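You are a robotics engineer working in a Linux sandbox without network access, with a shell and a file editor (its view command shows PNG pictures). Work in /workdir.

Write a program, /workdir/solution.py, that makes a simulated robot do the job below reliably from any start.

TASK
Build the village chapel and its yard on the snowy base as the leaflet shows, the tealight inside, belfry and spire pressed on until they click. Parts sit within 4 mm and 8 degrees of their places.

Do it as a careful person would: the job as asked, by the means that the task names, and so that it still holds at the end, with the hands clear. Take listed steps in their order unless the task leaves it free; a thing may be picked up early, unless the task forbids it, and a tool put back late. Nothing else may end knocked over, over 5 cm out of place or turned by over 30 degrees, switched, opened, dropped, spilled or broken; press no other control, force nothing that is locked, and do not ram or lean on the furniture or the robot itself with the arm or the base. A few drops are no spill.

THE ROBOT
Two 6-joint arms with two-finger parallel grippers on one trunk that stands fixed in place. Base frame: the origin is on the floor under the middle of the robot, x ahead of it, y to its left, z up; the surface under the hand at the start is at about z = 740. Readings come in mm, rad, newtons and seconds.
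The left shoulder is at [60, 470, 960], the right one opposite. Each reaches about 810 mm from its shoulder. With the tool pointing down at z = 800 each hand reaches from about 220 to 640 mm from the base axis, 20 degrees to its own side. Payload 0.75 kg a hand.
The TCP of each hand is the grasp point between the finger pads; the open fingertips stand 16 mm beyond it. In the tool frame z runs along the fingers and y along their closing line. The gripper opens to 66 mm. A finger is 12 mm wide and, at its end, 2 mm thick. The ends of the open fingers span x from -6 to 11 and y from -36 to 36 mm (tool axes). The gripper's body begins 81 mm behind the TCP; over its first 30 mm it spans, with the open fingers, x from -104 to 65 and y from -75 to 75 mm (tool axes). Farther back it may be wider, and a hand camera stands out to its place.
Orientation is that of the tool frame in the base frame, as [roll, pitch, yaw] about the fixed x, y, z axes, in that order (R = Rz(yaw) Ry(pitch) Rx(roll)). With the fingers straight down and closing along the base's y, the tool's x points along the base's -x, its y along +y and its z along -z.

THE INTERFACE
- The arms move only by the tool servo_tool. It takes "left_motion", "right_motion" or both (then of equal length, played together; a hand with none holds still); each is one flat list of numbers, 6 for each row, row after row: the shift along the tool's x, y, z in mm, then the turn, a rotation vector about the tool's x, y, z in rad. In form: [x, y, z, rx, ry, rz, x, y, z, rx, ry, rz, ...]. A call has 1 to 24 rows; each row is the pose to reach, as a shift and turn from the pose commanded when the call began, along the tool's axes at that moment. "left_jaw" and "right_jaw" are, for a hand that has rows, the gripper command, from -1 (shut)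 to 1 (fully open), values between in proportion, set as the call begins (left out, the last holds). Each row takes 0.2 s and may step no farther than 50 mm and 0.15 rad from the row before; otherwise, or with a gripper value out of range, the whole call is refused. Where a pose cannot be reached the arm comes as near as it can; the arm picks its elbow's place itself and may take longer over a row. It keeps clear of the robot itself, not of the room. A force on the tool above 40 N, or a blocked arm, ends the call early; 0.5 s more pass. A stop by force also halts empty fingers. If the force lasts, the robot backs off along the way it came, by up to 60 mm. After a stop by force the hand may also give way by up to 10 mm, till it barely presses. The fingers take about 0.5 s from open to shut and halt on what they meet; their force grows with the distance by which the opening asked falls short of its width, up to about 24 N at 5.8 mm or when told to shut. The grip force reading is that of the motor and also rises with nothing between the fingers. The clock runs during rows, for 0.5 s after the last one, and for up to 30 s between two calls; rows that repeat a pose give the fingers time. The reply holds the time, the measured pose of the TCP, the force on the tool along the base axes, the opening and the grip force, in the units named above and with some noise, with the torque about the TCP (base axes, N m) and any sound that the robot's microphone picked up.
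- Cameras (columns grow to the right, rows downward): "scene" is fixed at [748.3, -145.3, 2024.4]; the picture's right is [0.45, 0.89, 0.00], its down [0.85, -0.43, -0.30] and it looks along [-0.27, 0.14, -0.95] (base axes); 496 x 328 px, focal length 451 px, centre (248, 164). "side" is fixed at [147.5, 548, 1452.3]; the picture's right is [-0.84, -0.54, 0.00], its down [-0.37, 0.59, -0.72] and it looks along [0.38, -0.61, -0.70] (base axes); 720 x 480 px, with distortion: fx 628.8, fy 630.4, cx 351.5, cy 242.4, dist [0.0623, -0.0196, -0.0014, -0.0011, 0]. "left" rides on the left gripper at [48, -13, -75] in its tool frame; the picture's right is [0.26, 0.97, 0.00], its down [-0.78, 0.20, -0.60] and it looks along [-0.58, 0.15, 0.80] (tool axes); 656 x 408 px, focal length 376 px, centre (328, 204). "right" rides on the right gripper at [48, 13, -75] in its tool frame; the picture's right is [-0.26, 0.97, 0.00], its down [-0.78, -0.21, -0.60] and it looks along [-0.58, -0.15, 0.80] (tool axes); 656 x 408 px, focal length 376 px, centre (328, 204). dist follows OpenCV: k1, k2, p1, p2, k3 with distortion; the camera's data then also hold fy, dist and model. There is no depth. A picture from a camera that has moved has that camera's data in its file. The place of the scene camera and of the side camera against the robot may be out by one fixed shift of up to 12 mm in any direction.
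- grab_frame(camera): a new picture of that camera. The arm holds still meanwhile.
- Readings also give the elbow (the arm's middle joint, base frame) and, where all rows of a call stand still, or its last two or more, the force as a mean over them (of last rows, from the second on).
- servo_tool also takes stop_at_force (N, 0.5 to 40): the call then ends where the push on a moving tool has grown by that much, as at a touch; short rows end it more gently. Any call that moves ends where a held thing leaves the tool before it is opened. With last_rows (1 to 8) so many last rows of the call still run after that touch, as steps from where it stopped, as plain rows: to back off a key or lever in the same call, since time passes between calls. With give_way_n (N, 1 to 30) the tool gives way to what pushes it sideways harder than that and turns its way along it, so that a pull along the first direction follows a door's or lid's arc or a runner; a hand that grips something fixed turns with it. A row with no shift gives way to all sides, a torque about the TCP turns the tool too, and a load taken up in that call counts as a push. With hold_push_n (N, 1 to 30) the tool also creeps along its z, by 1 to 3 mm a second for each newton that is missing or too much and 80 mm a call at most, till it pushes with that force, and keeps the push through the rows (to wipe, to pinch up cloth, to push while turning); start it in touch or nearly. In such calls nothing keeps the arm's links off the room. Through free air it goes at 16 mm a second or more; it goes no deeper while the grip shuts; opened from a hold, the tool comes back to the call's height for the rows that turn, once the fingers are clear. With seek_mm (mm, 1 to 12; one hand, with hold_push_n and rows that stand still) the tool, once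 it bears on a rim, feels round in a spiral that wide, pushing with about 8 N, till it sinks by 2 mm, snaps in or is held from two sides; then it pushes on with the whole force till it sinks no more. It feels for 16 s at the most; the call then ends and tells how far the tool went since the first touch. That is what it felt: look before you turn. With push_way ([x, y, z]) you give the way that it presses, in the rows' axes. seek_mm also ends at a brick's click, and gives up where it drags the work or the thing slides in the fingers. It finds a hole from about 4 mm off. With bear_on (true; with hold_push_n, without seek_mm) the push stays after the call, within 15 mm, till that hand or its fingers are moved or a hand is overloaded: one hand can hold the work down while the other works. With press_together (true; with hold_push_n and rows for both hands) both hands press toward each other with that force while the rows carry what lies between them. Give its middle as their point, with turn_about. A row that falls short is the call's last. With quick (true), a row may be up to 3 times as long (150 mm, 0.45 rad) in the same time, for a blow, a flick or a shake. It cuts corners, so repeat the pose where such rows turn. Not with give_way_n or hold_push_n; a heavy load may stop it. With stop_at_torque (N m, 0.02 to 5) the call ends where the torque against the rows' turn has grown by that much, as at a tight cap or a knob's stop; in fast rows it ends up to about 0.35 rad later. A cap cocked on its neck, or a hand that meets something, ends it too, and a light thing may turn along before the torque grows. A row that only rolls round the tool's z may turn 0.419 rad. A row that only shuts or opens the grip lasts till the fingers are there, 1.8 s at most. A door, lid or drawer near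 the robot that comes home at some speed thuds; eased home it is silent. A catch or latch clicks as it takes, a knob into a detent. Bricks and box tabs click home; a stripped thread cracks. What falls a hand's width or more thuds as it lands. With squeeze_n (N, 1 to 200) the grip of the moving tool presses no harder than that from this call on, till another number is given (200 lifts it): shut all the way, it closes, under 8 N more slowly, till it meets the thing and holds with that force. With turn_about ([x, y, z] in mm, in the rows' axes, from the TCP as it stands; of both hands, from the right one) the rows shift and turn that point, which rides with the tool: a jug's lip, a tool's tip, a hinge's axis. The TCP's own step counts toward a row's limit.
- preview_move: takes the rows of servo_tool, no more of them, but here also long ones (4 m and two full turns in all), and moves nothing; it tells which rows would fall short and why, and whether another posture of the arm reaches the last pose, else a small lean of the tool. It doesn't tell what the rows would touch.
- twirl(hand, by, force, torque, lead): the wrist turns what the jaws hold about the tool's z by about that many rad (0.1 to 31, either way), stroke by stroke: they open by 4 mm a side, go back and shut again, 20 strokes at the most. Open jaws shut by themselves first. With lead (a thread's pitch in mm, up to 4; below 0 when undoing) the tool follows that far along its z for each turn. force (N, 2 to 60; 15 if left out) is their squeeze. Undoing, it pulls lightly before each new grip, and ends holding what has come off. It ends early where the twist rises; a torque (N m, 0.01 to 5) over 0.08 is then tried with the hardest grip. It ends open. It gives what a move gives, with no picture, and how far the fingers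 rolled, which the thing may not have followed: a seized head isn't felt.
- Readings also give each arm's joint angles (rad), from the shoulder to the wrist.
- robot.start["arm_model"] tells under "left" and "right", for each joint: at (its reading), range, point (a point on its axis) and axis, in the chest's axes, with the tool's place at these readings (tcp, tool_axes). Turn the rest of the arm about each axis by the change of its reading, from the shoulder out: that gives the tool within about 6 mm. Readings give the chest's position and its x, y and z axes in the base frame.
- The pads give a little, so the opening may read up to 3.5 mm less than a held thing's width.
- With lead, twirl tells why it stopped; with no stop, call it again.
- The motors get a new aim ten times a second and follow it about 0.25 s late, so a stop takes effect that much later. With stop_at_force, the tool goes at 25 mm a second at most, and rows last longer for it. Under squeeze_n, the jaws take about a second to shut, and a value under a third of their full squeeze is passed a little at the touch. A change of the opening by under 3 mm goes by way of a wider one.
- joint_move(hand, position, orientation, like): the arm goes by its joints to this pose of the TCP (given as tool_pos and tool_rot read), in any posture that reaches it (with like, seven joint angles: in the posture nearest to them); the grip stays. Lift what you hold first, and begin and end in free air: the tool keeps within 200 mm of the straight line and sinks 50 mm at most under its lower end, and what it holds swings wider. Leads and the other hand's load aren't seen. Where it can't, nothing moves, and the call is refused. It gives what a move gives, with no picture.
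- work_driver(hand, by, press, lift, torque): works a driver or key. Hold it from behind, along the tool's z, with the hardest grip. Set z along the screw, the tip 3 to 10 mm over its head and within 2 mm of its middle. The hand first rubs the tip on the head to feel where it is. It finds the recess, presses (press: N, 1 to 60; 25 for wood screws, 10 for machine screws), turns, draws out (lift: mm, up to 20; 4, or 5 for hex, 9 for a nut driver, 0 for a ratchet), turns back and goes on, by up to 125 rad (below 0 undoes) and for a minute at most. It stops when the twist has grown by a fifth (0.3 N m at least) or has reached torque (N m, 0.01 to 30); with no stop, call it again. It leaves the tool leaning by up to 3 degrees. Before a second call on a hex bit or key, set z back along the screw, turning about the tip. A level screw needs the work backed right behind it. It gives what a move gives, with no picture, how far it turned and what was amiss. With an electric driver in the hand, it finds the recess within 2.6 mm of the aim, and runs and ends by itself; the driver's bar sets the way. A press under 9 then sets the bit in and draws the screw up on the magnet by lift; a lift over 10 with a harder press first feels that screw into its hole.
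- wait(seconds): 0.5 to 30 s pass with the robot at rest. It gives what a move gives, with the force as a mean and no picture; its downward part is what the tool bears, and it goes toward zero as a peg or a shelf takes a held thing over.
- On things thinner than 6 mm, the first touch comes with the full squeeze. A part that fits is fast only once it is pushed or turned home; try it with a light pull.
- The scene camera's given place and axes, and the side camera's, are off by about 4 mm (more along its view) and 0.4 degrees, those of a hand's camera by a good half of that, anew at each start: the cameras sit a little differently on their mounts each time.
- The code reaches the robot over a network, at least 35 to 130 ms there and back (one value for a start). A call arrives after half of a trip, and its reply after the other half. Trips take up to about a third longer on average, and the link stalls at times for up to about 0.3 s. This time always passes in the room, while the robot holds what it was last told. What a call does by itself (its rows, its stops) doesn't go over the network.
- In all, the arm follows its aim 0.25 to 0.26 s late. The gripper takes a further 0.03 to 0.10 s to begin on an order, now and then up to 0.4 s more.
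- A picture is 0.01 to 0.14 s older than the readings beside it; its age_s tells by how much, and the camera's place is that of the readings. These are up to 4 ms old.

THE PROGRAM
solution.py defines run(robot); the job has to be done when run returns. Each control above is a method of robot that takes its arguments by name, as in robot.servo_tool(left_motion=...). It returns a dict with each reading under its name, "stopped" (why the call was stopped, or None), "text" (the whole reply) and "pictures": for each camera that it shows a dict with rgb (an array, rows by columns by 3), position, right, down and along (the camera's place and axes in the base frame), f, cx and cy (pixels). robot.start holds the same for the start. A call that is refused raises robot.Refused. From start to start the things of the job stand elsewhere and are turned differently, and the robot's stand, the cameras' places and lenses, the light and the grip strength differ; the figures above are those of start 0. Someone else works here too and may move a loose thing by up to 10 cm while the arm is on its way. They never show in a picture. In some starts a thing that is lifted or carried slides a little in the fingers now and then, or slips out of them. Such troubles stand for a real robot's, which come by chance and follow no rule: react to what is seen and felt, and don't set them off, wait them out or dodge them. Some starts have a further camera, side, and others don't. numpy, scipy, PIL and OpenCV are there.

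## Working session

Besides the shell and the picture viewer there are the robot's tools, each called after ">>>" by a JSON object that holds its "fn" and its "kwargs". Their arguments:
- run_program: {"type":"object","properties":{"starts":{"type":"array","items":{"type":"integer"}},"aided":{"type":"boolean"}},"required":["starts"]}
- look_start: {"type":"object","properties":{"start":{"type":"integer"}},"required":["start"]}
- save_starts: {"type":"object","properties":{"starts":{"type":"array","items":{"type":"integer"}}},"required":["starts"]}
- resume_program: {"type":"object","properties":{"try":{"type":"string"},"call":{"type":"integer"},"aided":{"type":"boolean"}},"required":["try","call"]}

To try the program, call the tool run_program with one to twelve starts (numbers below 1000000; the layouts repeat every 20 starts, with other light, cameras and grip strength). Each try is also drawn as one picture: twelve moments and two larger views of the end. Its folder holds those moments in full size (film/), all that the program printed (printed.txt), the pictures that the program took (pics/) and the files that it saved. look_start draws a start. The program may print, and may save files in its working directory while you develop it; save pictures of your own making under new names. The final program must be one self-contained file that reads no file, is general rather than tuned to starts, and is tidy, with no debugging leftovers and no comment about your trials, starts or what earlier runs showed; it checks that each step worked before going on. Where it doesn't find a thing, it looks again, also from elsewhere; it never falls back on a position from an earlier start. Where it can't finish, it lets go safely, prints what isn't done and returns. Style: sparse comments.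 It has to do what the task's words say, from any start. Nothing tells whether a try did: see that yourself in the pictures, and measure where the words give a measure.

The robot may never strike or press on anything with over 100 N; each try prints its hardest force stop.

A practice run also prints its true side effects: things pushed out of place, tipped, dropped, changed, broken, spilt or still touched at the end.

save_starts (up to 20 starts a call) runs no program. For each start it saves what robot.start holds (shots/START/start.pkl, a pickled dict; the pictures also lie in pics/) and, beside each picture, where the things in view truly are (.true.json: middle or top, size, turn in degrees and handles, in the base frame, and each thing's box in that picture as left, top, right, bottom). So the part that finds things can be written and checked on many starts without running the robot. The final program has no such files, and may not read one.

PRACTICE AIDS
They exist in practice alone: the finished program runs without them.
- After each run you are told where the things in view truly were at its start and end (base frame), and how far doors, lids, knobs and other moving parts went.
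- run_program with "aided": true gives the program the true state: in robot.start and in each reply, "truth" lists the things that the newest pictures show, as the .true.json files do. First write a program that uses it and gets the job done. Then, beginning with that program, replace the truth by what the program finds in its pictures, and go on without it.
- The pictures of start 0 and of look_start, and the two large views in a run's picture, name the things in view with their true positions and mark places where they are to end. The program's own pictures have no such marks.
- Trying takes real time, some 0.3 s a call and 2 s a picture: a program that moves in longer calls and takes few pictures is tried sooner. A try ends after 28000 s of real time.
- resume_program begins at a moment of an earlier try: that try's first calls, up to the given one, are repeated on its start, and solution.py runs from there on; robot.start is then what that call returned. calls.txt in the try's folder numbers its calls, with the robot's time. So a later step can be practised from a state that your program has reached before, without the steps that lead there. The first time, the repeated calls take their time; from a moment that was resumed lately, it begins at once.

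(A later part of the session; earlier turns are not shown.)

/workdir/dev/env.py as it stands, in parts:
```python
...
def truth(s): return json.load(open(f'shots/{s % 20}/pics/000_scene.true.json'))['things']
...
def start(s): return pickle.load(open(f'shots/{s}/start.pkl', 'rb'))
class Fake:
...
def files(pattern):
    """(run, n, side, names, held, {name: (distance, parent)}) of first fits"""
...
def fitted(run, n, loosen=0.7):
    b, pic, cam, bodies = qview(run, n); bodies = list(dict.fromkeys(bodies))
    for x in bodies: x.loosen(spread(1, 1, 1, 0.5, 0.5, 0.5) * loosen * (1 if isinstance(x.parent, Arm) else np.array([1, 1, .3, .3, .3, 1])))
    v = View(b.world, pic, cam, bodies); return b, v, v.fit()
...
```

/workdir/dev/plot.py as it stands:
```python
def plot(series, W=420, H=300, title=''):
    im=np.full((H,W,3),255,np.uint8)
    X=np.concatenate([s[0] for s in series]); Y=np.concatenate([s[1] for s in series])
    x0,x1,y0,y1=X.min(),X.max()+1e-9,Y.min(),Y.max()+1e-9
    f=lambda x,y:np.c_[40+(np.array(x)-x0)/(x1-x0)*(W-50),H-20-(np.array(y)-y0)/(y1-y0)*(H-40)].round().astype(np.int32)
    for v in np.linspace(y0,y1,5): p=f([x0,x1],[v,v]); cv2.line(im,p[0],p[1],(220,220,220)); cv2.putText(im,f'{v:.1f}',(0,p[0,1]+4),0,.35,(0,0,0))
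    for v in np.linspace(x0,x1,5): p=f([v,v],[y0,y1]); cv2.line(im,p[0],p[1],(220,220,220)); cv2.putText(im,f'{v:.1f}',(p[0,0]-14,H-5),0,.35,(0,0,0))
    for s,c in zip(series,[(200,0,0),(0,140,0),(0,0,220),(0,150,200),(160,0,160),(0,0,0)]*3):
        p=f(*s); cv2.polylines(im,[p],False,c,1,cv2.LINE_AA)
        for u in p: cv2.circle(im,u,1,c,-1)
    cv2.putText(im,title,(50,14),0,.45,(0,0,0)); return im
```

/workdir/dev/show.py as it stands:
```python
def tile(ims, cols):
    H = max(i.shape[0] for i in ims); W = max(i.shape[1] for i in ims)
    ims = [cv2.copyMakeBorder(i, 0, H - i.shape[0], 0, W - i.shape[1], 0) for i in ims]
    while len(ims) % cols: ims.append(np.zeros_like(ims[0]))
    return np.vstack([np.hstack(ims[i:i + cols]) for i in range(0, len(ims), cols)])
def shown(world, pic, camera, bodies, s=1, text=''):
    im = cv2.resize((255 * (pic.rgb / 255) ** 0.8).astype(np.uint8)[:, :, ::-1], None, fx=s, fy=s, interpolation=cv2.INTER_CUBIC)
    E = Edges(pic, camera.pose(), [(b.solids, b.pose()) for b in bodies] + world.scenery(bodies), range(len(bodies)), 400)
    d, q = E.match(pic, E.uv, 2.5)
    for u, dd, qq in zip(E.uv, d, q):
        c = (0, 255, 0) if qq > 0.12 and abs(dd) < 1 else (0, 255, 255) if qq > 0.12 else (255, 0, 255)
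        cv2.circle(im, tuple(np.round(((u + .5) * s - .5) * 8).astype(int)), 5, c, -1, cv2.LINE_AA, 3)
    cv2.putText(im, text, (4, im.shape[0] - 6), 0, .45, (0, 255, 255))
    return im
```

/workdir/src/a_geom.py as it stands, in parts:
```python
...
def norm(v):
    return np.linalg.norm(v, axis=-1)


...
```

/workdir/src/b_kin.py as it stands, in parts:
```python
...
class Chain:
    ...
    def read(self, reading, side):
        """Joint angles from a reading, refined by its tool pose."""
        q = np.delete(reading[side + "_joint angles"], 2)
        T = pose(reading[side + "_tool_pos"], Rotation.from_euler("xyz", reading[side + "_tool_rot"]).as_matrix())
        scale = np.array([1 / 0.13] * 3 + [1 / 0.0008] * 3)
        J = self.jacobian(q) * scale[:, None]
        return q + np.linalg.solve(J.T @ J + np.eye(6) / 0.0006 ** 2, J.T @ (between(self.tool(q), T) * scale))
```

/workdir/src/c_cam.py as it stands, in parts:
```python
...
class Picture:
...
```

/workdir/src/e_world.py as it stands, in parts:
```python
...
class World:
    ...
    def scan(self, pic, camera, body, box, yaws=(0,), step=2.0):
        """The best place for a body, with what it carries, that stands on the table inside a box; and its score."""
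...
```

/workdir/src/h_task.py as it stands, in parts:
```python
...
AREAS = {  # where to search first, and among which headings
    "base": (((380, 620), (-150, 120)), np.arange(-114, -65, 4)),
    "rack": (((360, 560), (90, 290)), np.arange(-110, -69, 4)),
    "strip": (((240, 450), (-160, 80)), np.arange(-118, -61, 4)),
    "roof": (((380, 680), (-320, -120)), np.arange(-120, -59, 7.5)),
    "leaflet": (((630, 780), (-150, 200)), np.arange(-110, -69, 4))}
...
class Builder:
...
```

```bash
cd /workdir; cat src/g_plan.py
```

```text
# ---------------------------------------------------------------- planning

PAD = np.array([3.8, 0, 10.5])


class Room:
    """What one arm, and what it carries, has to keep clear of."""

    def __init__(self, arm, skip=(), extra=(), alone=False, near=False):
        world, other = arm.world, arm.other()
        self.arm = arm
        hulls = [(h, np.eye(4), 0) for h in FURNITURE] + [(h, T, 0) for body, T in extra for h in body.hulls]
        hulls += [(h, b.pose(), 0) for b in world.present() if b not in skip and b.parent is not arm for h in b.hulls]
        if not alone:
            parts = other.limbs() + [(f.solids, f.pose()) for f in other.fingers]
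            hulls += [(h, T, 0 if near else 12) for solids, T in parts for h in solids]
        hulls = [(h, T, margin + arm.caution) for h, T, margin in hulls]
        self.planes = [(h.planes @ inv(T) - [0, 0, 0, margin]).astype(np.float32) for h, T, margin in hulls]
        self.middles = np.array([apply(T, h.middle) for h, T, _ in hulls])
        self.radii = np.array([h.radius + margin for h, _, margin in hulls])
        self.all, self.first = np.vstack(self.planes), np.cumsum([0] + [len(p) for p in self.planes[:-1]])
        held = [apply(b.T, h.cloud(7)) for b in world.carried_by(arm) for h in b.hulls]
        self.load = np.vstack(held) if held else None

    def distance(self, X, most=30.0):
        middle = (X.min(0) + X.max(0)) / 2
        radius = norm(X - middle).max() + most
        near = np.maximum.reduceat(self.all[:, :3] @ middle + self.all[:, 3], self.first) < radius
        near = np.flatnonzero(near & (norm(self.middles - middle) < self.radii + radius))
        X = np.vstack([X.T, np.ones(len(X))]).astype(np.float32)
        return min([most] + [(self.planes[i] @ X).max(0).min() for i in near])

    def hand(self, T, gap):
        finger = self.arm.clouds[0] + [0, gap / 2, 0]
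        return min(self.distance(apply(T, np.vstack([finger, finger * [1, -1, 1]]))),
                   self.distance(apply(T, self.arm.clouds[1])) - 2)

    def clearance(self, q, gap, loaded=True):
        T = self.arm.pose(q)
        found = [self.hand(T, gap)] + [self.distance(apply(M, X)) for M, X in zip(self.arm.links(q), self.arm.clouds[2:])]
        return min(found + [self.distance(apply(T, self.load))] if loaded and self.load is not None else found)

    def steps(self, a, b, step):
        n = int(abs(b - a) @ [600, 600, 450, 200, 250, 120] / 1.5 / step) + 1
        return [a + (b - a) * (i + 1) / n for i in range(n)]

    def route(self, goal, gap):
        """Joint angles at the corners of a free way to the goal, or None."""
        arm = self.arm
        ends = [arm.q, goal]
        at_ends = [self.clearance(q, gap) for q in ends]

        def free(a, b):
            for q in self.steps(a, b, 12)[::-1]:
                p = arm.pose(q)[:3, 3]
                need = min([20] + [c - 2 + 0.15 * norm(p - e) for c, e in zip(at_ends, tips)])
                if self.clearance(q, gap) < need:
                    return False
            return True

        tips = [arm.pose(q)[:3, 3] for q in ends]
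        nodes = ends + [q for end in ends for q in retreats(arm, end)] + [home(arm)]
        length = np.array([[norm((a - b) * [6, 6, 4, 2, 2, 0.7]) + 0.2 for b in nodes] for a in nodes])
        checked = set()
        while True:
            far, before = dijkstra(length, indices=0, return_predecessors=True)
            if far[1] == np.inf:
                return None
            way = [1]
            while way[0]:
                way.insert(0, before[way[0]])
            for i, j in zip(way, way[1:]):
                if (i, j) not in checked and not free(nodes[i], nodes[j]):
                    length[i, j] = length[j, i] = np.inf
                    break
                checked.add((i, j))
            else:
                return [nodes[i] for i in way]


def home(arm):
    return np.array([0.1, -0.25, 1.55, 0, 1.55, 0.1])


def retreats(arm, q):
    """Postures above and behind this one."""
    T = arm.pose(q)
    inward = np.r_[arm.chain.shoulder[:2] - T[:2, 3], 0]
    inward /= norm(inward)
    shifts = [up * EZ + back * inward for up, back in ((25, 0), (60, 0), (110, 15), (170, 40), (230, 90), (120, 130))]
    found = [arm.solve(pose(shift) @ T, q) for shift in shifts + [-70 * T[:3, 2] + 10 * EZ]]
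    return [q for q in found if q is not None]


def awkward(q):
    """A cost for postures near full stretch, a straight wrist or a limit."""
    if q is None or not 0.12 < q[4] < 1.8 or abs(q[3]) > 2.2 or abs(q[5]) > 2.85 or q[1] > 1.175:
        return np.inf
    return (8 * max(0, 0.5 - (q[2] - ELBOW)) ** 2 + 6 * max(0, 0.45 - q[4]) ** 2 + 0.3 * max(0, abs(q[3]) - 1) ** 2
            + max(0, abs(q[5]) - 2.5) + 200 * max(0, q[1] - 1.1) ** 2)


def cramped(clearance):
    return np.inf if clearance < 1.0 else 4 / clearance


def grip_pose(x, z, tilt, flip):
    """The tool in a part's frame: closing along its y, the pads at (x, z), the fingers leaning toward +x."""
    return pose((x, 0, z)) @ turn(EY, 180 - tilt) @ turn(EZ, 180 * flip) @ pose(-PAD)


ANY_WAY, TWO_WAYS = tuple(range(0, 360, 15)), (0, 180)


class Handling:
    """How a kind of part is held and set in.

    pads: places (x, z, cost) for the fingers, in one of the frames; turns: those that change nothing in its shape;
    levels: heights over its seat at which it may catch; rise: the height from which it must come straight down.
    """

    def __init__(self, pads, opening, width, turns=ANY_WAY, facing=False, levels=(TAB,), rise=None, most_tilt=65,
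                 frames=(np.eye(4),)):
        self.pads, self.opening, self.width, self.turns, self.frames = pads, opening, width, turns, frames
        self.facing, self.levels, self.most_tilt = facing, levels, most_tilt
        self.rise = levels[0] if rise is None else rise


GABLE = Handling([(0, 97, 0), (-14, 87, 0.1), (-24, 77, 0.3), (-44.5, 56, 0.9)], 20, 5, TWO_WAYS, True, (8.6,), most_tilt=80)
HANDLING = {
    "base": Handling([(0, -0.5, 0)], 18.2, 16, (0,), frames=[pose((CHAPEL_X, -1.1, 0)) @ turn(EZ, a) for a in TWO_WAYS]),
    "door gable": GABLE, "window gable": GABLE,
    "wall": Handling([(0, 52, 0), (12, 53, 0.1), (-12, 53, 0.1), (22, 54, 0.2), (-22, 54, 0.2), (-49, 52, 0.9)], 16, 5,
                     TWO_WAYS, levels=(68, 38.7, 32.6), rise=72, most_tilt=75),
    "fence": Handling([(0, 29.5, 0), (-12, 29.5, 0.2), (12, 29.5, 0.2), (-24, 29, 0.6), (24, 29, 0.6)], 16, 4, TWO_WAYS),
    "roof": Handling([(x, 72, abs(x) / 40) for x in (-14, -25, -36, -47, 14)], 32, 15.4, TWO_WAYS, levels=(), rise=60,
                     frames=[turn(EZ, 90)]),
    "tealight": Handling([(0, 19, 0)], 54, 36, levels=(RECESS,)),
    "belfry": Handling([(0, 20, 0)], 46, 28, levels=(12.5,)),
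    "spire": Handling([(0, 10, 0)], 48, 31.4),
    "tree": Handling([(0, 42, 0)], 40, 19), "tall tree": Handling([(0, 56, 0)], 42, 22),
    "lantern": Handling([(0, 73, 0)], 32, 15),
    "snowman": Handling([(0, 43, 0)], 36, 19, facing=True),
}


def hold_cost(room, part, where, grip, rise):
    """Cost and posture for holding a part at a place, and coming there from above."""
    arm, T, gap = room.arm, where @ grip, HANDLING[part.kind].opening
    q = arm.solve(T)
    cost = awkward(q)
    if cost < np.inf:
        cost = max(cost, awkward(arm.solve(raised(T, rise), q)))
    if cost < np.inf:
        cost += cramped(min(room.clearance(q, gap, False), room.hand(raised(T, rise / 2), gap) + 2))
    return cost, q


def grips(part):
    how = HANDLING[part.kind]
    return [(cost + (tilt / 60) ** 2 + 0.1 * flip, frame @ grip_pose(x, z, tilt, flip)) for frame in how.frames
            for x, z, cost in how.pads for tilt in range(0, how.most_tilt + 1, 5) for flip in (0, 1)]


def plan_carry(arm, part, target):
    """The best (cost, grip, turn at the start, turn at the target) for one arm."""
    how, source = HANDLING[part.kind], part.pose()
    room, best = Room(arm, [part], alone=True), (np.inf,)
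    for own, grip in sorted(grips(part), key=lambda g: g[0]):
        if own + 0.27 > best[0]:
            break
        there = np.array([hold_cost(room, part, target @ turn(EZ, a), grip, how.rise + 12)[0] for a in how.turns])
        if own + there.min() < best[0]:
            here = np.array([hold_cost(room, part, source @ turn(EZ, a), grip, 25)[0] for a in how.turns])
            i, j = [(here + there).argmin()] * 2 if how.facing else (here.argmin(), there.argmin())
            if own + here[i] + there[j] < best[0]:
                best = (own + here[i] + there[j], grip, how.turns[i], how.turns[j])
    return best


def viewpoints(arm, bodies, point, interest=None, distances=(170, 230, 300), heights=(20, 38, 58), avoid=()):
    """Postures that aim a hand's camera at a point; first those where it learns most about the rows of interest."""
    room, world, here, options = Room(arm), arm.world, arm.q, []
    back = turn(EX, -5) @ inv(arm.camera.T)
    for far, up, around in itertools.product(distances, heights, range(0, 360, 20)):
        eye = pose(point) @ turn(EZ, around) @ turn(EY, 90 + up) @ pose((0, 0, -far))
        found = [arm.solve(eye @ turn(EZ, roll) @ back) for roll in range(0, 360, 30)]
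        found = [(awkward(q) + 0.05 * norm(q - here), q) for q in found if q is not None]
        options += sorted(found, key=lambda f: f[0])[:1]
    options = [(cost, q) for cost, q in sorted(options, key=lambda f: f[0])
               if cost < 1.5 and all(norm(q - a) > 0.3 for a in avoid) and room.clearance(q, arm.gap) > 15]
    if interest is None:
        return [q for _, q in options]
    scored, prior = [], np.trace(interest @ world.P @ interest.T)
    for cost, q in options[::len(options) // 24 + 1]:
        arm.q, arm.now = q, None
        learnt = View(world, arm.sample, arm.camera, bodies).promise(interest)
        scored.append((np.log(prior - learnt) + 0.3 * cost, q))
    arm.q, arm.now = here, None
    return [q for _, q in sorted(scored, key=lambda s: s[0])]
```

```bash
cd /workdir; cat src/h_task.py
```

```text
# ---------------------------------------------------------------- the job

AREAS = {  # where to search first, and among which headings
    "base": (((380, 620), (-150, 120)), np.arange(-114, -65, 4)),
    "rack": (((360, 560), (90, 290)), np.arange(-110, -69, 4)),
    "strip": (((240, 450), (-160, 80)), np.arange(-118, -61, 4)),
    "roof": (((380, 680), (-320, -120)), np.arange(-120, -59, 7.5)),
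    "leaflet": (((630, 780), (-150, 200)), np.arange(-110, -69, 4))}
LOOSE = ("tealight", "belfry", "spire")
SPOTS = [(380, -215), (500, -215), (330, -100), (330, 60), (420, 190), (560, -120), (540, 170)]
CHAPEL = ["tealight", "door gable", "window gable", "wall 1", "wall 2", "roof", "belfry", "spire"]
YARD = ["tree 1", "tree 2", "tall tree", "lantern", "snowman", "fence 1", "fence 2", "fence 3", "fence 4"]


class Stuck(Exception):
    """A step can't be done."""


class Lost(Exception):
    """A part isn't where it was believed to be."""


class Seat:
    """A place for a part on a support (None: the table), with the heights at which it may catch on its way in."""

    def __init__(self, part, support, T, levels, rise):
        self.part, self.support, self.T, self.levels, self.rise = part, support, T, levels, rise
        self.ground = support if support and not support.parent else part.world["base"]
        self.bodies = list(dict.fromkeys([part, support or self.ground, self.ground]))
        self.clicks = support is not None and support.name == SUPPORTS.get(part.name)

    def pose(self):
        return self.T if self.support is None else self.support.pose() @ self.T

    def offset(self):
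        return between(self.pose(), self.part.pose())

    def height(self):
        return self.offset()[2]

    def tool(self, height):
        return raised(self.pose(), height) @ inv(self.part.T)


class Builder:
    def __init__(self, robot):
        self.robot, self.world = robot, World()
        self.left, self.right = self.arms = [Arm(self.world, robot, side) for side in SIDES]
        self.scene = Frame(self.world, "scene", None, Picture(robot.start["pictures"]["scene"]).T, spread(5, 5, 7, 0.4, 0.4, 0.4))
        self.base = self.world["base"]

    # moving and looking

    def go(self, arm, q, gap=None):
        """Take an arm to a posture along a free way."""
        if q is None:
            return False
        for _ in range(3):
            room = Room(arm)
            early = gap is not None and (gap < arm.gap or room.clearance(arm.q, gap) > 10)
            way = room.route(q, max(gap, arm.gap) if early else arm.gap)
            if way is None:
                return False
            path = []
            for a, b in zip(way, way[1:]):
                far = norm(arm.pose(a)[:3, 3] - arm.pose(b)[:3, 3]) + 1
                path += [a + (b - a) * s for s in (min(15 / far, 0.3), max(1 - 30 / far, 0.5), max(1 - 10 / far, 0.8), 1)]
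            if arm.follow(path, jaw=gap if early else None) and norm(arm.pose()[:3, 3] - arm.pose(q)[:3, 3]) < 16:
                return gap is None or early or arm.set_jaw(gap)
            arm.anchor()
            self.check_hold(arm)
        return False

    def withdraw(self, arm):
        if norm(arm.q - home(arm)) > 0.2 and not self.go(arm, home(arm), OPEN):
            raise Stuck(f"the {arm.side} arm has no free way back")

    def look(self, arm, bodies):
        return self.world.register(arm.picture(), arm.camera, bodies)

    def take_view(self, arm, bodies, point, interest=None, **options):
        """Bring an empty hand's camera to where it tells most."""
        return any(self.go(arm, q, OPEN) for q in viewpoints(arm, bodies, point, interest, **options)[:4])

    def study(self, arm, bodies, point, interest, **options):
        return self.look(arm, bodies) if self.take_view(arm, bodies, point, interest, **options) else None

    # finding things

    def spot(self, pic, camera, body, box, yaws, enough=0.55):
        """Search a picture for a thing that stands on the table."""
        score, T = self.world.scan(pic, camera, body, box, yaws, 1.5 if camera is self.scene else 2)
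        LOG("spot", body.name, score, None if T is None else T[:3, 3])
        if score < 0.08:
            return False
        kept = body.parent, body.T
        body.put(None, T, spread(8, 8, 0.2, 0.05, 0.05, 3 * (len(yaws) > 1)))
        if self.world.register(pic, camera, [body], enough):
            return True
        body.put(*kept, spread(3, 3, 0.2, 0.05, 0.05, 1))
        return False

    def search(self, bodies, spots):
        """Look down on some spots of the table till the things are found."""
        for x, y in spots:
            arm = self.left if y > 0 else self.right
            self.withdraw(arm.other())
            if self.take_view(arm, [], np.array([x, y, TABLE_Z]), distances=(330,), heights=(75, 85)):
                pic, box = arm.picture(), ((x - 130, x + 130), (y - 120, y + 120))
                bodies = [b for b in bodies if not self.spot(pic, arm.camera, b, box, self.headings(b))]
            if not bodies:
                return True
        return False

    def headings(self, body):
        if body.name == "roof":
            return np.arange(-180, 0, 7.5)
        return np.arange(-134, -45, 4) if body.name in AREAS else (0,)

    def search_again(self, body):
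        here = body.pose()[:2, 3] if body.known() else np.mean(AREAS[body.name][0], 1) if body.name in AREAS else SPOTS[0]
        if not self.search([body], [here] + sorted(SPOTS, key=lambda s: norm(np.subtract(s, here)))):
            raise Stuck(f"the {body.kind} can't be found")

    def survey(self):
        """Find everything, and learn how the arms truly lie against their readings."""
        world = self.world
        for arm in self.arms:
            world.register(arm.sample, arm.camera, arm.fingers)
            arm.anchor()
            arm.follow([home(arm)])
        pic = Picture(self.robot.grab_frame(camera="scene")["pictures"]["scene"])
        for name, (box, yaws) in AREAS.items():
            self.spot(pic, self.scene, world[name], box, yaws, 0.4)
        if not self.base.known():
            self.search_again(self.base)
        for arm, board in ((self.left, "rack"), (self.right, "strip")):
            interest = np.eye(len(world.P))[arm.cols][:9] * np.r_[np.full(6, 300), 1, 1, 1][:, None]
            bodies = [b for b in (self.base, world[board], world["roof"]) if b.known()]
            for far in (380, 300, 260, 220):
                if self.study(arm, bodies, self.base.pose()[:3, 3], interest, distances=(far,), heights=(40, 60, 80)):
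                    arm.caution /= 2
            self.withdraw(arm)
            arm.caution = 0
        self.search([world[name] for name in LOOSE], SPOTS)
        for name in ("rack", "strip", "roof"):
            if not world[name].known():
                self.search_again(world[name])

    # bringing the base within reach

    def effort(self, shift):
        """How hard the far plates would be to set, were the base shifted by so much."""
        plates = [self.world[name] for name in CHAPEL[1:5]]
        kept, costs = [(b, b.parent, b.T) for b in plates + [self.base]], []
        self.base.T = pose(shift) @ self.base.T
        for part in plates:
            costs.append(plan_carry(self.left, part, self.seat(part).pose())[0])
            part.parent, part.T = self.base, PLACES[part.name]
        for body, parent, T in kept:
            body.parent, body.T = parent, T
        return max(np.array(costs) - [1.6, 1.6, 3.2, 2.7])

    def best_shift(self):
        room, rim = Room(self.left, [self.base], alone=True), apply(self.base.pose(), self.base.hulls[0].cloud(8))
        rim[:, 2] = TABLE_Z + 16
        options = [(self.effort(np.zeros(3)) - 0.1, np.zeros(3))]
        for angle in np.array([12, 25, 40, 55]) * DEG:
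            way, far = np.array([-np.cos(angle), np.sin(angle), 0]), 0
            while far < 42 and room.distance(rim + (far + 2) * way) > 4:
                far += 2
            options += [(max(self.effort(d * way), -0.45) + 0.003 * d, d * way) for d in (0.6 * far, far)]
        return min(options, key=lambda option: option[0])[1]

    def draw_base(self):
        """Slide the base a little nearer, by the web between slot and recess, if its far slots are hard to reach."""
        base = self.base
        goal = base.pose()[:3, 3] + self.best_shift()
        for _ in range(3):
            shift = (goal - base.pose()[:3, 3]) * [1, 1, 0]
            LOG("DRAW", shift)
            if norm(shift) < 6:
                return
            arm, grip, _ = self.plan(base, pose(shift) @ base.pose())
            self.withdraw(arm.other())
            if self.grasp(arm, base, grip):
                before, more = arm.pose(), np.zeros(3)
                for _ in range(3):
                    arm.slide(pose(shift + more) @ before, step=4, free=False)
                    short = shift - (arm.pose() - before)[:3, 3] * [1, 1, 0]
                    if short @ shift < 2.5 * norm(shift):
                        break
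                    more = 0.8 * (more + short)
                arm.ease()
                base.T = pose(shift - short) @ base.T
            arm.set_jaw(HANDLING["base"].opening)
            arm.slide(raised(arm.pose(), 40), free=False)
            base.loosen(spread(2, 2, 0, 0, 0, 1.5))
            self.locate(arm, base)

    # taking a part

    def seat(self, part, angle=0):
        how = HANDLING[part.kind]
        return Seat(part, self.world[SUPPORTS.get(part.name, "base")], PLACES[part.name] @ turn(EZ, angle), how.levels, how.rise)

    def plan(self, part, target):
        """The arm, its pose in the part's frame, and the turn that the part gets at its place."""
        cost, *plan, arm = min(((*plan_carry(arm, part, target), arm) for arm in self.arms), key=lambda p: p[0])
        if cost == np.inf:
            raise Stuck(f"there is no way to hold the {part.kind}")
        LOG("PLAN", part.name, arm.side, cost, plan[1:], apply(plan[0], PAD), 180 - slant(plan[0]))
        return arm, turn(EZ, plan[1]) @ plan[0], plan[2] - plan[1]

    def locate(self, arm, part):
        """Take a close look at a thing, and search for it if it has gone."""
        holder, tried = part.parent or part, []
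        for attempt in range(4):
            holder.loosen(spread(2, 2, 0, 0, 0, 0.7))
            point = apply(part.pose(), part.hulls[0].middle)
            if self.study(arm, [part, holder], point, part.against(arm), avoid=tried):
                return
            tried.append(arm.q)
            if attempt % 2 == (part is not holder):
                self.search_again(holder)
                self.withdraw(arm.other())
        raise Stuck(f"the {part.kind} can't be found")

    def grasp(self, arm, part, grip):
        """Close a hand on a part, the tool at this pose in its frame; False if it isn't there."""
        how, holder = HANDLING[part.kind], part.parent or part
        if not self.go(arm, arm.solve(raised(part.pose() @ grip, 35)), how.opening):
            raise Stuck(f"there is no free way to the {part.kind}")
        holder.loosen(spread(0.7, 0.7, 0, 0, 0, 0.2))
        if self.look(arm, [part, holder]) is False:
            return False
        arm.slide(raised(part.pose() @ grip, 12))
        arm.settle(raised(part.pose() @ grip, 9), 1.5, 2)
        arm.slide(part.pose() @ grip, free=False)
        self.look(arm, [part])
        arm.settle(part.pose() @ grip, 1.6, 2)
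        arm.set_jaw(0)
        return arm.gap > max(1.8, how.width - 8)

    def check_hold(self, arm):
        for part in self.world.carried_by(arm):
            if arm.gap < max(1.5, HANDLING[part.kind].width - 12):
                raise Lost

    def lift(self, arm, part):
        part.attach(arm)
        part.loosen(spread(0.6, 1.2, 0.6, 1.2, 1.2, 1.2), inv(part.T) @ pose(PAD))
        arm.slide(raised(arm.pose(), 14), step=5, free=False)
        self.check_hold(arm)
        arm.slide(raised(arm.pose(), 22))
        self.check_hold(arm)

    # setting it in

    def watch(self, arm, seat, eyes, shake=1.0):
        """Measure a held part against its seat."""
        self.check_hold(arm)
        part, pics = seat.part, [(eye.picture(), eye.camera) for eye in eyes]
        for _ in range(3):
            part.loosen(spread(0.25, 0.1, 0.25, 0.5, 0.7, 0.25) * shake, inv(part.T) @ pose(PAD))
            seen = [self.world.register(pic, camera, seat.bodies) for pic, camera in pics]
            if any(seen) or False not in seen:
                break
            shake = min(5 * shake, 20)
        return any(seen)

    def lower(self, arm, seat, heights, free=False):
        """Take a held part through these heights over its seat; gives the height that it has come to."""
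        path = [q for q in (arm.solve(seat.tool(dz), arm.q) for dz in heights) if q is not None]
        if not path:
            raise Stuck(f"the place of the {seat.part.kind} is out of reach")
        arm.follow(path, free)
        self.check_hold(arm)
        return seat.height()

    def lower_to(self, arm, seat, height, free=False):
        now = seat.height()
        return self.lower(arm, seat, np.linspace(now, height, int(abs(now - height) / 5) + 2)[1:], free)

    def thread(self, arm, seat, level):
        """Get a held part past a height at which it may catch, in short pecks."""
        free, eyes = level == seat.levels[0], [arm.other(), arm]
        self.lower_to(arm, seat, level + 6, free)
        self.watch(arm, seat, eyes)
        for peck in range(15):
            self.lower(arm, seat, [level + 7] * 2 * bool(peck) + [level + 2.5], free)
            if peck % 3 == 2:
                seat.ground.loosen(spread(0.4, 0.4, 0, 0, 0, 0.15))
                self.watch(arm, seat, eyes)
            LOG("peck", peck, seat.offset() * [1, 1, 1, 57, 57, 57])
            if self.lower(arm, seat, [level, level - 3]) < level - 0.8:
                self.watch(arm, seat, eyes[:1])
                if seat.height() < level - 0.8:
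                    return True
        return False

    def set_in(self, arm, seat):
        """Lower a held part into its seat and see that it is home."""
        for level in seat.levels:
            if seat.height() > level - 1 and not self.thread(arm, seat, level):
                return False
        for beyond in (2.5, 5, 8, 13, 19)[:5 if seat.clicks else 3]:
            if "snap" in self.world.sounds:
                break
            height = self.lower_to(arm, seat, -beyond)
            LOG("seat", seat.offset() * [1, 1, 1, 57, 57, 57], arm.force, self.world.sounds)
            if height < 0.8 and not seat.clicks:
                break
        arm.ease()
        if seat.clicks:
            return "snap" in self.world.sounds
        self.watch(arm, seat, [arm.other(), arm], 3)
        LOG("seated", seat.offset() * [1, 1, 1, 57, 57, 57])
        return seat.height() < 2.5

    def deliver(self, arm, seat):
        """Bring a held part to a seat, set it in under the other hand's camera, and let go."""
        part, other, tried = seat.part, arm.other(), []
        if not self.go(arm, arm.solve(seat.tool(seat.rise + 25))):
            raise Stuck(f"there is no free way to the place of the {part.kind}")
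        seat.ground.loosen(spread(0.5, 0.5, 0, 0, 0, 0.2))
        self.watch(arm, seat, [arm], 4)
        self.world.sounds = ""
        for _ in range(3):
            self.lower_to(arm, seat, seat.rise + 10, not tried)
            self.take_view(other, seat.bodies, apply(seat.pose(), (0, 0, seat.rise + 15)), part.against(seat.support or seat.ground), avoid=tried)
            tried.append(other.q)
            self.watch(arm, seat, [other])
            if self.set_in(arm, seat):
                return self.let_go(arm, seat)
        raise Stuck(f"the {part.kind} doesn't go in")

    def let_go(self, arm, seat):
        arm.set_jaw(HANDLING[seat.part.kind].opening)
        seat.part.put(seat.support, seat.T, spread(0.8, 0.8, 1.5, 1, 1, 1))
        seat.ground.loosen(spread(0.5, 0.5, 0, 0, 0, 0.2))
        arm.slide(raised(arm.pose(), 30), step=8)
        seen = [self.look(eye, seat.bodies) for eye in (arm.other(), arm)]
        LOG("PLACED", seat.part.name, seen, seat.offset() * [1, 1, 1, 57, 57, 57])
        self.withdraw(arm.other())

    def put_back(self, arm, origin):
        """Return a held part to where it was taken from."""
        arm.slide(raised(arm.pose(), max(0, self.seat(origin.part).rise + 20 - self.seat(origin.part).height())), free=False)
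        self.withdraw(arm.other())
        self.deliver(arm, origin)

    def carry(self, part):
        if not part.known():
            self.search_again(part)
        trouble = f"the {part.kind} can't be grasped"
        for _ in range(4):
            arm = self.plan(part, self.seat(part).pose())[0]
            self.withdraw(arm.other())
            seen_at = part.pose()[:3, 3]
            self.locate(arm, part)
            if norm(part.pose()[:3, 3] - seen_at) > 15:
                continue
            arm, grip, angle = self.plan(part, self.seat(part).pose())
            self.withdraw(arm.other())
            origin = Seat(part, part.parent, part.T, (TAB,) * bool(part.parent), TAB)
            try:
                if self.grasp(arm, part, grip):
                    self.lift(arm, part)
                    try:
                        return self.deliver(arm, self.seat(part, angle))
                    except Stuck as why:
                        trouble = str(why)
                        LOG("BACK", trouble)
                        self.put_back(arm, origin)
                        continue
            except Lost:
                LOG("LOST", part.name, part.pose()[:3, 3])
                part.put(origin.support, origin.T, spread(3, 3, 0.5, 1, 1, 3))
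            arm.set_jaw(HANDLING[part.kind].opening)
            arm.slide(raised(arm.pose(), 35), free=False)
        raise Stuck(trouble)


def run(robot):
    builder = Builder(robot)
    builder.survey()
```

```bash
cd /workdir; cat dev/env.py dev/sum.py dev/paints.py; ls runs | tail -30; ls runs/022_start0; du -sh runs; df -h /workdir | tail -1
```

```text
import pickle, json, time, sys, glob
for f in sorted(glob.glob('src/*.py')): exec(compile(open(f).read(), f, 'exec'))
exec(open('dev/plot.py').read()); exec(open('dev/show.py').read())
np.set_printoptions(suppress=True, precision=2, linewidth=200)
def truth(s): return json.load(open(f'shots/{s % 20}/pics/000_scene.true.json'))['things']
def tpose(t, z): return pose((*t['centre'][:2], z)) @ turn(EZ, t['yaw'])
def start(s): return pickle.load(open(f'shots/{s}/start.pkl', 'rb'))
class Fake:
    def __init__(s, st): s.start = st
    Refused = Exception
def LOG(*a): print(*a)
def restore(b, d):
    w = b.world; w.P = d['P'].copy()
    for f, x in zip(w.frames, d['frames']):
        if isinstance(f, Arm): f.__dict__.update(x); f.now = None; f.caution = 0
        else: f.T, f.parent = x['T'], None if x['parent'] is None else w.frames[x['parent']]
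    b.__dict__.update(d['extra'])
def state(run, name):
    b = Builder(Fake(pickle.load(open(f'runs/{run}/first.pkl', 'rb')))); restore(b, pickle.load(open(f'runs/{run}/st_{name}.pkl', 'rb'))); return b
def view(run, n, k=0):
    """builder before the fit, picture, camera, bodies"""
    d = pickle.load(open(f'runs/{run}/v/{n:04d}_{k}.pkl', 'rb'))
    b = Builder(Fake(pickle.load(open(f'runs/{run}/first.pkl', 'rb')))); restore(b, d['state'])
    p = d['pic']; p['rgb'] = cv2.imdecode(pickle.load(open(f'runs/{run}/v/{n:04d}_0.pkl', 'rb'))['pic']['rgb'], 1)
    cam = b.world.frames[d['cam']]
    return b, Picture(p), cam, (cam.parent.fingers if d['bodies'][0] == 'finger' else [b.world[x] for x in d['bodies']])
def rectify(pic, Tcam, Tpart, y, xr, zr, s=10):
    xs, zs = np.arange(xr[0], xr[1], 1 / s), np.arange(zr[1], zr[0], -1 / s)
    X = np.stack([*np.meshgrid(xs, [y], zs, indexing='ij')], -1)[:, 0].transpose(1, 0, 2)
    uv = pic.project(apply(inv(Tcam) @ Tpart, X)).astype(np.float32)
    im = cv2.remap(pic.rgb, uv[..., 0], uv[..., 1], cv2.INTER_CUBIC)
    im = (255 * (np.clip(im, 0, 255) / 255) ** 0.85).astype(np.uint8)[:, :, ::-1].copy()
    for x in range(int(np.ceil(xr[0] / 4)) * 4, int(xr[1]), 4):
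        U = int((x - xr[0]) * s); cv2.line(im, (U, 0), (U, 8), (0, 255, 255)); 
        if x % 8 == 0: cv2.putText(im, str(x), (U - 10, 20), 0, 0.4, (0, 255, 255))
    for z in range(int(np.ceil(zr[0] / 4)) * 4, int(zr[1]), 4):
        V = int((zr[1] - z) * s); cv2.line(im, (0, V), (8, V), (0, 255, 255)); cv2.putText(im, str(z), (10, V + 4), 0, 0.4, (0, 255, 255))
    return im
def draw(im, poly, xr, zr, s=10, c=(255, 0, 255)):
    P = np.array([((x - xr[0]) * s, (zr[1] - z) * s) for x, z in poly]); cv2.polylines(im, [np.round(P * 8).astype(np.int32)], True, c, 1, cv2.LINE_AA, 3)
def laid(s, j2=0):
    b = Builder(Fake(start(s))); w = b.world; tr = truth(s); Z = np.zeros(6)
    w['base'].put(None, tpose(tr[0], 760), Z); w['roof'].put(None, tpose(tr[6], 740), Z); w['tealight'].put(None, tpose(tr[1], 740), Z)
    w['rack'].put(None, tpose(dict(centre=(np.array(tr[7]['centre']) + tr[3]['centre']) / 2, yaw=tr[7]['yaw']), 756.4), Z)
    w['strip'].put(None, tpose(tr[13], 756.4), Z)
    pic = Picture(start(s)['pictures']['scene'])
    w['leaflet'].put(None, w.scan(pic, b.scene, w['leaflet'], ((630, 780), (-150, 200)), np.arange(-110, -69, 4), 1.5)[1], Z)
    w['belfry'].put(None, pose((440, -190, 740)), Z); w['spire'].put(None, pose((440, -265, 740)), Z)
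    for a in b.arms: a.caution = 0; a.error[1] = j2; a.q = home(a); a.now = None
    return b
import re, os
_B = {}
def qview(run, n, k=0):
    if 'b' not in _B: _B['b'] = Builder(Fake(start(0)))
    b = _B['b']; d = pickle.load(open(f'runs/{run}/v/{n:04d}_{k}.pkl', 'rb')); restore(b, d['state'])
    p = d['pic']; p['rgb'] = cv2.imdecode(pickle.load(open(f'runs/{run}/v/{n:04d}_0.pkl', 'rb'))['pic']['rgb'], 1)
    cam = b.world.frames[d['cam']]
    return b, Picture(p), cam, (cam.parent.fingers if d['bodies'][0] == 'finger' else [b.world[x] for x in d['bodies']])
def index(pattern):
    """(run, n, k, side, {name: (met, all)}) of all logged views"""
    out = []
    for d in sorted(glob.glob(f'runs/{pattern}*')):
        cnt = {}
        for l in open(d + '/log.txt'):
            m = re.match(r'\[(\d+) \d+s\]   view (\w+) (.*)', l)
            if m:
                n = int(m[1]); k = cnt[n] = cnt.get(n, -1) + 1
                out.append((d[5:], n, k, m[2], {a.strip(): (int(x), int(y)) for a, x, y in re.findall(r'([a-z][a-z 0-9]*):(\d+)/(\d+)', m[3])}))
    return out
def files(pattern):
    """(run, n, side, names, held, {name: (distance, parent)}) of first fits"""
    cache = f'view/idx_{pattern}.pkl'
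    if os.path.exists(cache): return pickle.load(open(cache, 'rb'))
    out = []; b = _B.setdefault('b', Builder(Fake(start(0))))
    for f in sorted(glob.glob(f'runs/{pattern}*/v/*_0.pkl')):
        d = pickle.load(open(f, 'rb')); restore(b, d['state']); cam = b.world.frames[d['cam']]
        if d['bodies'][0] == 'finger' or cam.parent is None: continue
        par = lambda x: 'own' if x.parent is cam.parent else 'held' if isinstance(x.parent, Arm) else getattr(x.parent, 'name', 'table')
        out.append((f.split('/')[1], int(f[-10:-6]), {x: (norm(b.world[x].pose()[:3, 3] - cam.pose()[:3, 3]), par(b.world[x])) for x in d['bodies']}))
    pickle.dump(out, open(cache, 'wb')); return out
def pick(kinds, pattern='022', first=True, parents=None, most=40, seed=0):
    L = [(r, n) for r, n, c in files(pattern) if any(kind(x) in kinds and (not parents or c[x][1] in parents) for x in list(c)[:1 if first else 9])]
    rs = np.random.RandomState(seed); return [L[i] for i in sorted(rs.permutation(len(L))[:most])]
def fitted(run, n, loosen=0.7):
    b, pic, cam, bodies = qview(run, n); bodies = list(dict.fromkeys(bodies))
    for x in bodies: x.loosen(spread(1, 1, 1, 0.5, 0.5, 0.5) * loosen * (1 if isinstance(x.parent, Arm) else np.array([1, 1, .3, .3, .3, 1])))
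    v = View(b.world, pic, cam, bodies); return b, v, v.fit()
def zoom(v, body, size=260, dots=True):
    T = inv(v.poses[0]) @ v.poses[1 + v.bodies.index(body)]
    uv = v.pic.project(apply(T, np.vstack([h.box for h in body.hulls]))); lo = np.clip(uv.min(0) - 8, 0, v.pic.size - 30); hi = np.clip(uv.max(0) + 8, lo + 20, v.pic.size)
    s = size / (hi - lo).max(); M = np.array([[s, 0, -s * lo[0]], [0, s, -s * lo[1]]])
    im = cv2.warpAffine((255 * (v.pic.rgb / 255) ** 0.85).astype(np.uint8)[:, :, ::-1].copy(), M, (size, size), flags=cv2.INTER_CUBIC)
    if dots:
        for u, m, c in zip(v.pixels(v.E)[0], v.met, v.E.crease): cv2.circle(im, tuple(np.round((u - lo) * s * 8).astype(int)), 8 if not c else 4, (0, 255, 0) if m else (255, 0, 255), -1, cv2.LINE_AA, 3)
    return im
def sheet(views, kinds, cols=6, size=260, dots=True, out='view/m.png'):
    ims = []
    for run, n in views:
        b, v, sh = fitted(run, n)
        body = [x for x in v.bodies if x.kind in kinds][0]
        if body not in sh: continue
        im = zoom(v, body, size, dots); cv2.putText(im, f'{run[9:]}:{n} {sh[body]:.2f}', (3, 13), 0, .45, (0, 255, 255)); ims.append(im)
    cv2.imwrite(out, tile(ims, cols))
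def refine(kd, make, views, rounds=2):
    """make(p) -> solids, with p(value[, sd]) marking the parameters"""
    init = []; make(lambda v, sd=1.0: (init.append((v, sd)), v)[1]); x0, sd = np.array(init).T; x = x0.copy()
    def build(x): it = iter(x); return make(lambda v, sd=1.0: next(it))
    for r in range(rounds):
        solids = build(x); moved = [build(x + 1e-4 * e) for e in np.eye(len(x))]
        H, g, shares = np.diag(sd ** -2.), (x0 - x) / sd ** 2, []
        for run, n in views:
            for f in _B.setdefault('b', Builder(Fake(start(0)))).world.bodies.values():
                if f.kind == kd: f.solids = solids
            b, v, sh = fitted(run, n)
            mine = [i for i, f in enumerate(v.bodies) if f.kind == kd and sh.get(f, 0) > 0.35]
            if not mine: continue
            shares += [sh[v.bodies[i]] for i in mine]
            E = v.edges(400); d, q = E.match(v.pic, E.uv, 2.2); uv, G = v.pixels(E); Ju = np.einsum('ni,nij->nj', E.n, G)
            w = q * (q > 0.1) * v.weights(E) / (1 + (d / 1.0) ** 2) ** 2 / 0.5 ** 2 * 0.3
            def pts(sol):
                X = []
                for i, f in enumerate(v.bodies):
                    for s in (sol if f.kind == kd else f.solids):
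                        X.append(apply(inv(v.poses[0]) @ v.poses[i + 1] @ s.frame, s.edges(apply(inv(v.poses[i + 1] @ s.frame), v.poses[0][:3, 3]))[0]))
                return np.vstack(X)
            X0 = pts(solids); Jp = np.zeros((len(d), len(x)))
            for j, m in enumerate(moved):
                X1 = pts(m)
                if X1.shape == X0.shape: Jp[:, j] = ((v.pic.project(X1[E.index]) - v.pic.project(X0[E.index])) * E.n).sum(1) / 1e-4
            A = np.linalg.inv(Ju.T * w @ Ju + np.eye(len(v.u))); B = Jp.T * w @ Ju
            H += Jp.T * w @ Jp - B @ A @ B.T; g += Jp.T * w @ d - B @ A @ (Ju.T * w @ d - v.u)
        x = x + np.linalg.solve(H, g)
        print(kd, len(shares), 'share', np.percentile(shares, [10, 50, 90]))
    print('  ' + '  '.join(f'{a:g}>{b_:.2f}({s:.2f})' for a, b_, s in zip(x0, x, np.sqrt(np.diag(np.linalg.inv(H))))))
    return x
import sys,re,glob
for d in sorted(sum((glob.glob(f'runs/{a}*') for a in sys.argv[1:]),[]), key=lambda d:(d[:8],int(d.split('start')[1]))):
    out=[];pecks=0;flags=''
    for l in open(d+'/log.txt'):
        m=re.match(r'\[(\d+) (\d+)s\] (.*)',l)
        if not m: continue
        n,t,x=m.groups()
        if x.startswith('peck'): pecks+=1
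        elif x.startswith('PLACED'):
            name=x[7:x.index('[')].strip(); seen=x[x.index('['):x.index(']')]
            seen=''.join({'True':'+','False':'-','None':'.'}[s.strip()] for s in seen[1:].split(','))
            out.append(f"{name.replace(' ','')[:4]}{name[-1] if name[-1].isdigit() else ''}:{pecks}{'' if seen=='++' else seen}"); pecks=0
        elif x.startswith(('LOST','BACK','STUCK','NOTE')): out.append(f'<{n} {x[:70]}>')
        elif 'STOPPED' in x: out.append(f'<{n} {x.strip()[:60]}>')
        elif 'heard' in x and 'snap' not in x: out.append(f'<{n} {x.strip()[:40]}>')
        elif x.startswith('spot') and int(n)>30: out.append(f'<{n} {x[:22]}>')
    print(d[5:],f'{t}s',' '.join(out))
exec(open('dev/env.py').read())
import collections
names='ANY HIDDEN TABLE SNOW HOLE STONE WOOD BLUE GOLD WHITE RED BLACK GREEN TINSEL SHADE WAX PAPER FINGER'.split()
L=files(sys.argv[1]); rs=np.random.RandomState(0); S=collections.defaultdict(list)
for i in rs.permutation(len(L))[:420]:
    run,n,c=L[i]; b,v,sh=fitted(run,n)
    if not sh or min(sh.values())<0.55: continue
    items=[(x.solids,T) for x,T in zip(v.bodies,v.poses[1:])]+b.world.scenery(v.bodies)
    E=v.E; uv=v.pixels(E)[0]
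    for side,s in ((0,-2.2),(1,2.2)):
        p=uv+s*E.n; rgb=v.pic.sample(p[None])[0]; item=v.pic.trace(v.poses[0],items,p)[2]
        for pt,it,col in zip(E.paint[side],item,log_colour(rgb)):
            S[(names[pt], v.bodies[it].kind if 0<=it<len(v.bodies) else '-')].append(col)
pickle.dump(dict(S),open('view/paints.pkl','wb'))
def rgb(m): g=m[2]-(m[0]+m[1])/3; return np.round(np.exp([g+m[0],g,g+m[1]])-12).astype(int)
for k in sorted(S):
    X=np.array(S[k])
    if len(X)<150 or k[0]=='ANY': continue
    lo,m,hi=np.percentile(X,[10,50,90],0); i=names.index(k[0])
    print(f'{k[0]:7s}{k[1]:13s}{len(X):6d}',rgb((lo+hi)/2*0.5+m*0.5),((hi-lo)/2.56).round(3),'| now',PAINTS[i])
004_start0
004_start1
004_start2
005_start19
006_start0
007_start0
008_start0
009_start0
009_start1
010_start1
011_start1
012_start1
013_start1
014_start1
015_start1
016_start1
017_start1
018_start1
019_start1
020_start1
021_start0
021_start2
021_start3
021_start4
022_start0
022_start2
022_start3
022_start5
022_start6
022_start7
calls.txt
film
film.png
first.pkl
log.txt
pics
printed.txt
sent.pkl
solution.py
st_belfry.pkl
st_door_gable.pkl
st_drawn.pkl
st_end.pkl
st_fence_1.pkl
st_fence_2.pkl
st_fence_3.pkl
st_fence_4.pkl
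st_found.pkl
st_lantern.pkl
st_roof.pkl
st_snowman.pkl
st_spire.pkl
st_tall_tree.pkl
st_tealight.pkl
st_tree_1.pkl
st_tree_2.pkl
st_wall_1.pkl
st_wall_2.pkl
st_window_gable.pkl
v
2.2G	runs
/dev/vda        252G  3.9G   78G   5% /
```

```bash
cd /workdir; ls start0/pics view | head -60; python dev/sum.py 022; cat runs/022_start0/printed.txt | head
```

```text
start0/pics:
000_left.json
000_left.png
000_right.json
000_right.png
000_scene.json
000_scene.png
000_side.json
000_side.png

view:
a.png
a1.png
a2.png
a3.png
b.png
g1.png
g2.png
idx_022.pkl
m.png
ov0.png
ov1.png
ov2.png
p.png
paints.pkl
r0471.png
r0473.png
r0475.png
r0477.png
r0479.png
r0481.png
r0483.png
r44.png
r46.png
r471.png
r473.png
r63.png
r76.png
022_start0 710s teal:1 door:1 wind:1 wall1:4 wall2:4+. roof:0 belf:1 <300 spot spire 0.2687955 [> spir:1 tree1:2 tree2:1 tall:0+- lant:1 snow:1 fenc1:1 fenc2:1 fenc3:1 fenc4:1+-
022_start2 708s teal:1 door:1 wind:3 wall1:3 wall2:3+- roof:0 belf:1 <299 spot spire 0.08456301 > <301 spot spire 0.34826988 > spir:1 tree1:1 tree2:1 tall:10 lant:1 snow:1 fenc1:2 fenc2:1 fenc3:1 fenc4:2+-
022_start3 713s teal:1 door:1 wind:1 wall1:7+. wall2:5+. roof:0 belf:1 spir:1 tree1:1 tree2:4 tall:1+- lant:1 snow:1 fenc1:1 fenc2:1 fenc3:1 fenc4:1
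022_start5 697s teal:1 door:1 wind:3 wall1:4 wall2:3+. roof:0 belf:3 spir:1 tree1:1 tree2:1 tall:4+- lant:2 snow:1 fenc1:1 fenc2:2 fenc3:1 fenc4:1
022_start6 387s teal:1 door:3 wind:3.+ wall1:4+. wall2:4 <281 spot roof 0.40240097 [> <283 spot roof 0.42446095 [> <285 spot roof 0.11806489 [> <287 spot roof 0.08677934 [> <289 spot roof 0.04457856 [> <292 spot roof 0.039663013 > <294 spot roof 0.039505035 > <296 spot roof 0.042738654 > <296 STUCK the roof can't be found>
022_start7 735s teal:1 door:4 wind:1 wall1:4+- wall2:6+. roof:0 belf:1 spir:1 tree1:3 tree2:1 tall:1 lant:1 snow:1 fenc1:1 fenc2:1-- fenc3:1 fenc4:1
```

View /workdir/runs/022_start0/film.png

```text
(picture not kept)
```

```bash
cd /workdir; cat > dev/shares.py <<'EOF'
exec(open('dev/env.py').read())
import collections
L=files(sys.argv[1]); rs=np.random.RandomState(0); S=collections.defaultdict(list)
for i in rs.permutation(len(L))[:int(sys.argv[2])]:
    run,n,c=L[i]; b,v,sh=fitted(run,n)
    for x,s in sh.items(): S[x.kind].append(s)
for k in sorted(S): print(f'{k:13s}{len(S[k]):4d}', np.percentile(S[k],[3,10,50,90]), np.mean(S[k]).round(3))
EOF
cat > dev/scans.py <<'EOF'
exec(open('dev/env.py').read())
def LOG(*a): pass
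for s in range(20):
    b=Builder(Fake(start(s))); w=b.world; tr=truth(s); pic=Picture(start(s)['pictures']['scene']); out=[]
    ref=dict(base=tr[0],roof=tr[6],strip=tr[13],rack=dict(centre=(np.array(tr[7]['centre']) + tr[3]['centre']) / 2, yaw=tr[7]['yaw']))
    for name,(box,yaws) in AREAS.items():
        sc,T=w.scan(pic,b.scene,w[name],box,yaws,1.5)
        e=norm(T[:2,3]-ref[name]['centre'][:2]) if name in ref else 0
        out.append(f'{name} {sc:.2f} {e:3.0f}')
    print(s,' | '.join(out))
EOF
(time python dev/shares.py 022 400 > view/sh0.txt) 2>&1 | grep real & (time python dev/scans.py > view/sc0.txt) 2>&1 | grep real; wait; cat view/sh0.txt view/sc0.txt
```

```text
real	0m44.142s
real	1m7.726s
base          280 [0.8  0.91 0.99 1.  ] 0.964
belfry         26 [0.77 0.78 0.86 0.95] 0.86
door gable     30 [0.56 0.62 0.81 0.89] 0.792
fence          83 [0.43 0.68 0.85 0.95] 0.815
lantern        16 [0.69 0.76 0.89 0.96] 0.87
rack           34 [0.   0.66 0.97 1.  ] 0.882
roof           41 [0.62 0.72 0.89 0.97] 0.851
snowman        20 [0.67 0.76 0.88 0.95] 0.865
spire          16 [0.23 0.61 0.88 0.98] 0.808
strip          15 [0.56 0.74 0.98 1.  ] 0.925
tall tree      14 [0.45 0.49 0.67 0.78] 0.642
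tealight       28 [0.43 0.53 0.78 0.95] 0.741
tree           35 [0.47 0.6  0.76 0.93] 0.755
wall           66 [0.34 0.53 0.89 0.97] 0.783
window gable   29 [0.64 0.65 0.84 0.94] 0.818
0 base 0.50  10 | rack 0.18  11 | strip 0.25  11 | roof 0.31  11 | leaflet 0.52   0
1 base 0.51   8 | rack 0.21   9 | strip 0.30  10 | roof 0.44   9 | leaflet 0.58   0
2 base 0.33   8 | rack 0.25  14 | strip 0.33  13 | roof 0.61  14 | leaflet 0.34   0
3 base 0.42  12 | rack 0.28  12 | strip 0.37  13 | roof 0.57  14 | leaflet 0.43   0
4 base 0.39   5 | rack 0.23   4 | strip 0.27   3 | roof 0.54   1 | leaflet 0.45   0
5 base 0.47   2 | rack 0.20   1 | strip 0.27   6 | roof 0.37   3 | leaflet 0.49   0
6 base 0.41  11 | rack 0.22  11 | strip 0.34   6 | roof 0.58  13 | leaflet 0.60   0
7 base 0.48   3 | rack 0.25   8 | strip 0.27   5 | roof 0.46   4 | leaflet 0.57   0
8 base 0.39  10 | rack 0.23  13 | strip 0.32   8 | roof 0.57  11 | leaflet 0.48   0
9 base 0.40  12 | rack 0.21  16 | strip 0.33  11 | roof 0.49  10 | leaflet 0.57   0
10 base 0.33  11 | rack 0.22  10 | strip 0.28   9 | roof 0.47  12 | leaflet 0.47   0
11 base 0.53   5 | rack 0.18   5 | strip 0.26   4 | roof 0.39   8 | leaflet 0.59   0
12 base 0.40   3 | rack 0.24   3 | strip 0.33   3 | roof 0.54   4 | leaflet 0.40   0
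13 base 0.52   7 | rack 0.16   3 | strip 0.22   4 | roof 0.43   7 | leaflet 0.47   0
14 base 0.46   7 | rack 0.18   6 | strip 0.26   5 | roof 0.44  10 | leaflet 0.43   0
15 base 0.28   5 | rack 0.30   5 | strip 0.38   6 | roof 0.63   4 | leaflet 0.46   0
16 base 0.41   4 | rack 0.13   3 | strip 0.26   7 | roof 0.32   8 | leaflet 0.49   0
17 base 0.37   9 | rack 0.21  12 | strip 0.36  12 | roof 0.39   9 | leaflet 0.35   0
18 base 0.46  15 | rack 0.19  15 | strip 0.24  15 | roof 0.36  13 | leaflet 0.62   0
19 base 0.35   7 | rack 0.26   7 | strip 0.41   4 | roof 0.43   8 | leaflet 0.46   0
```

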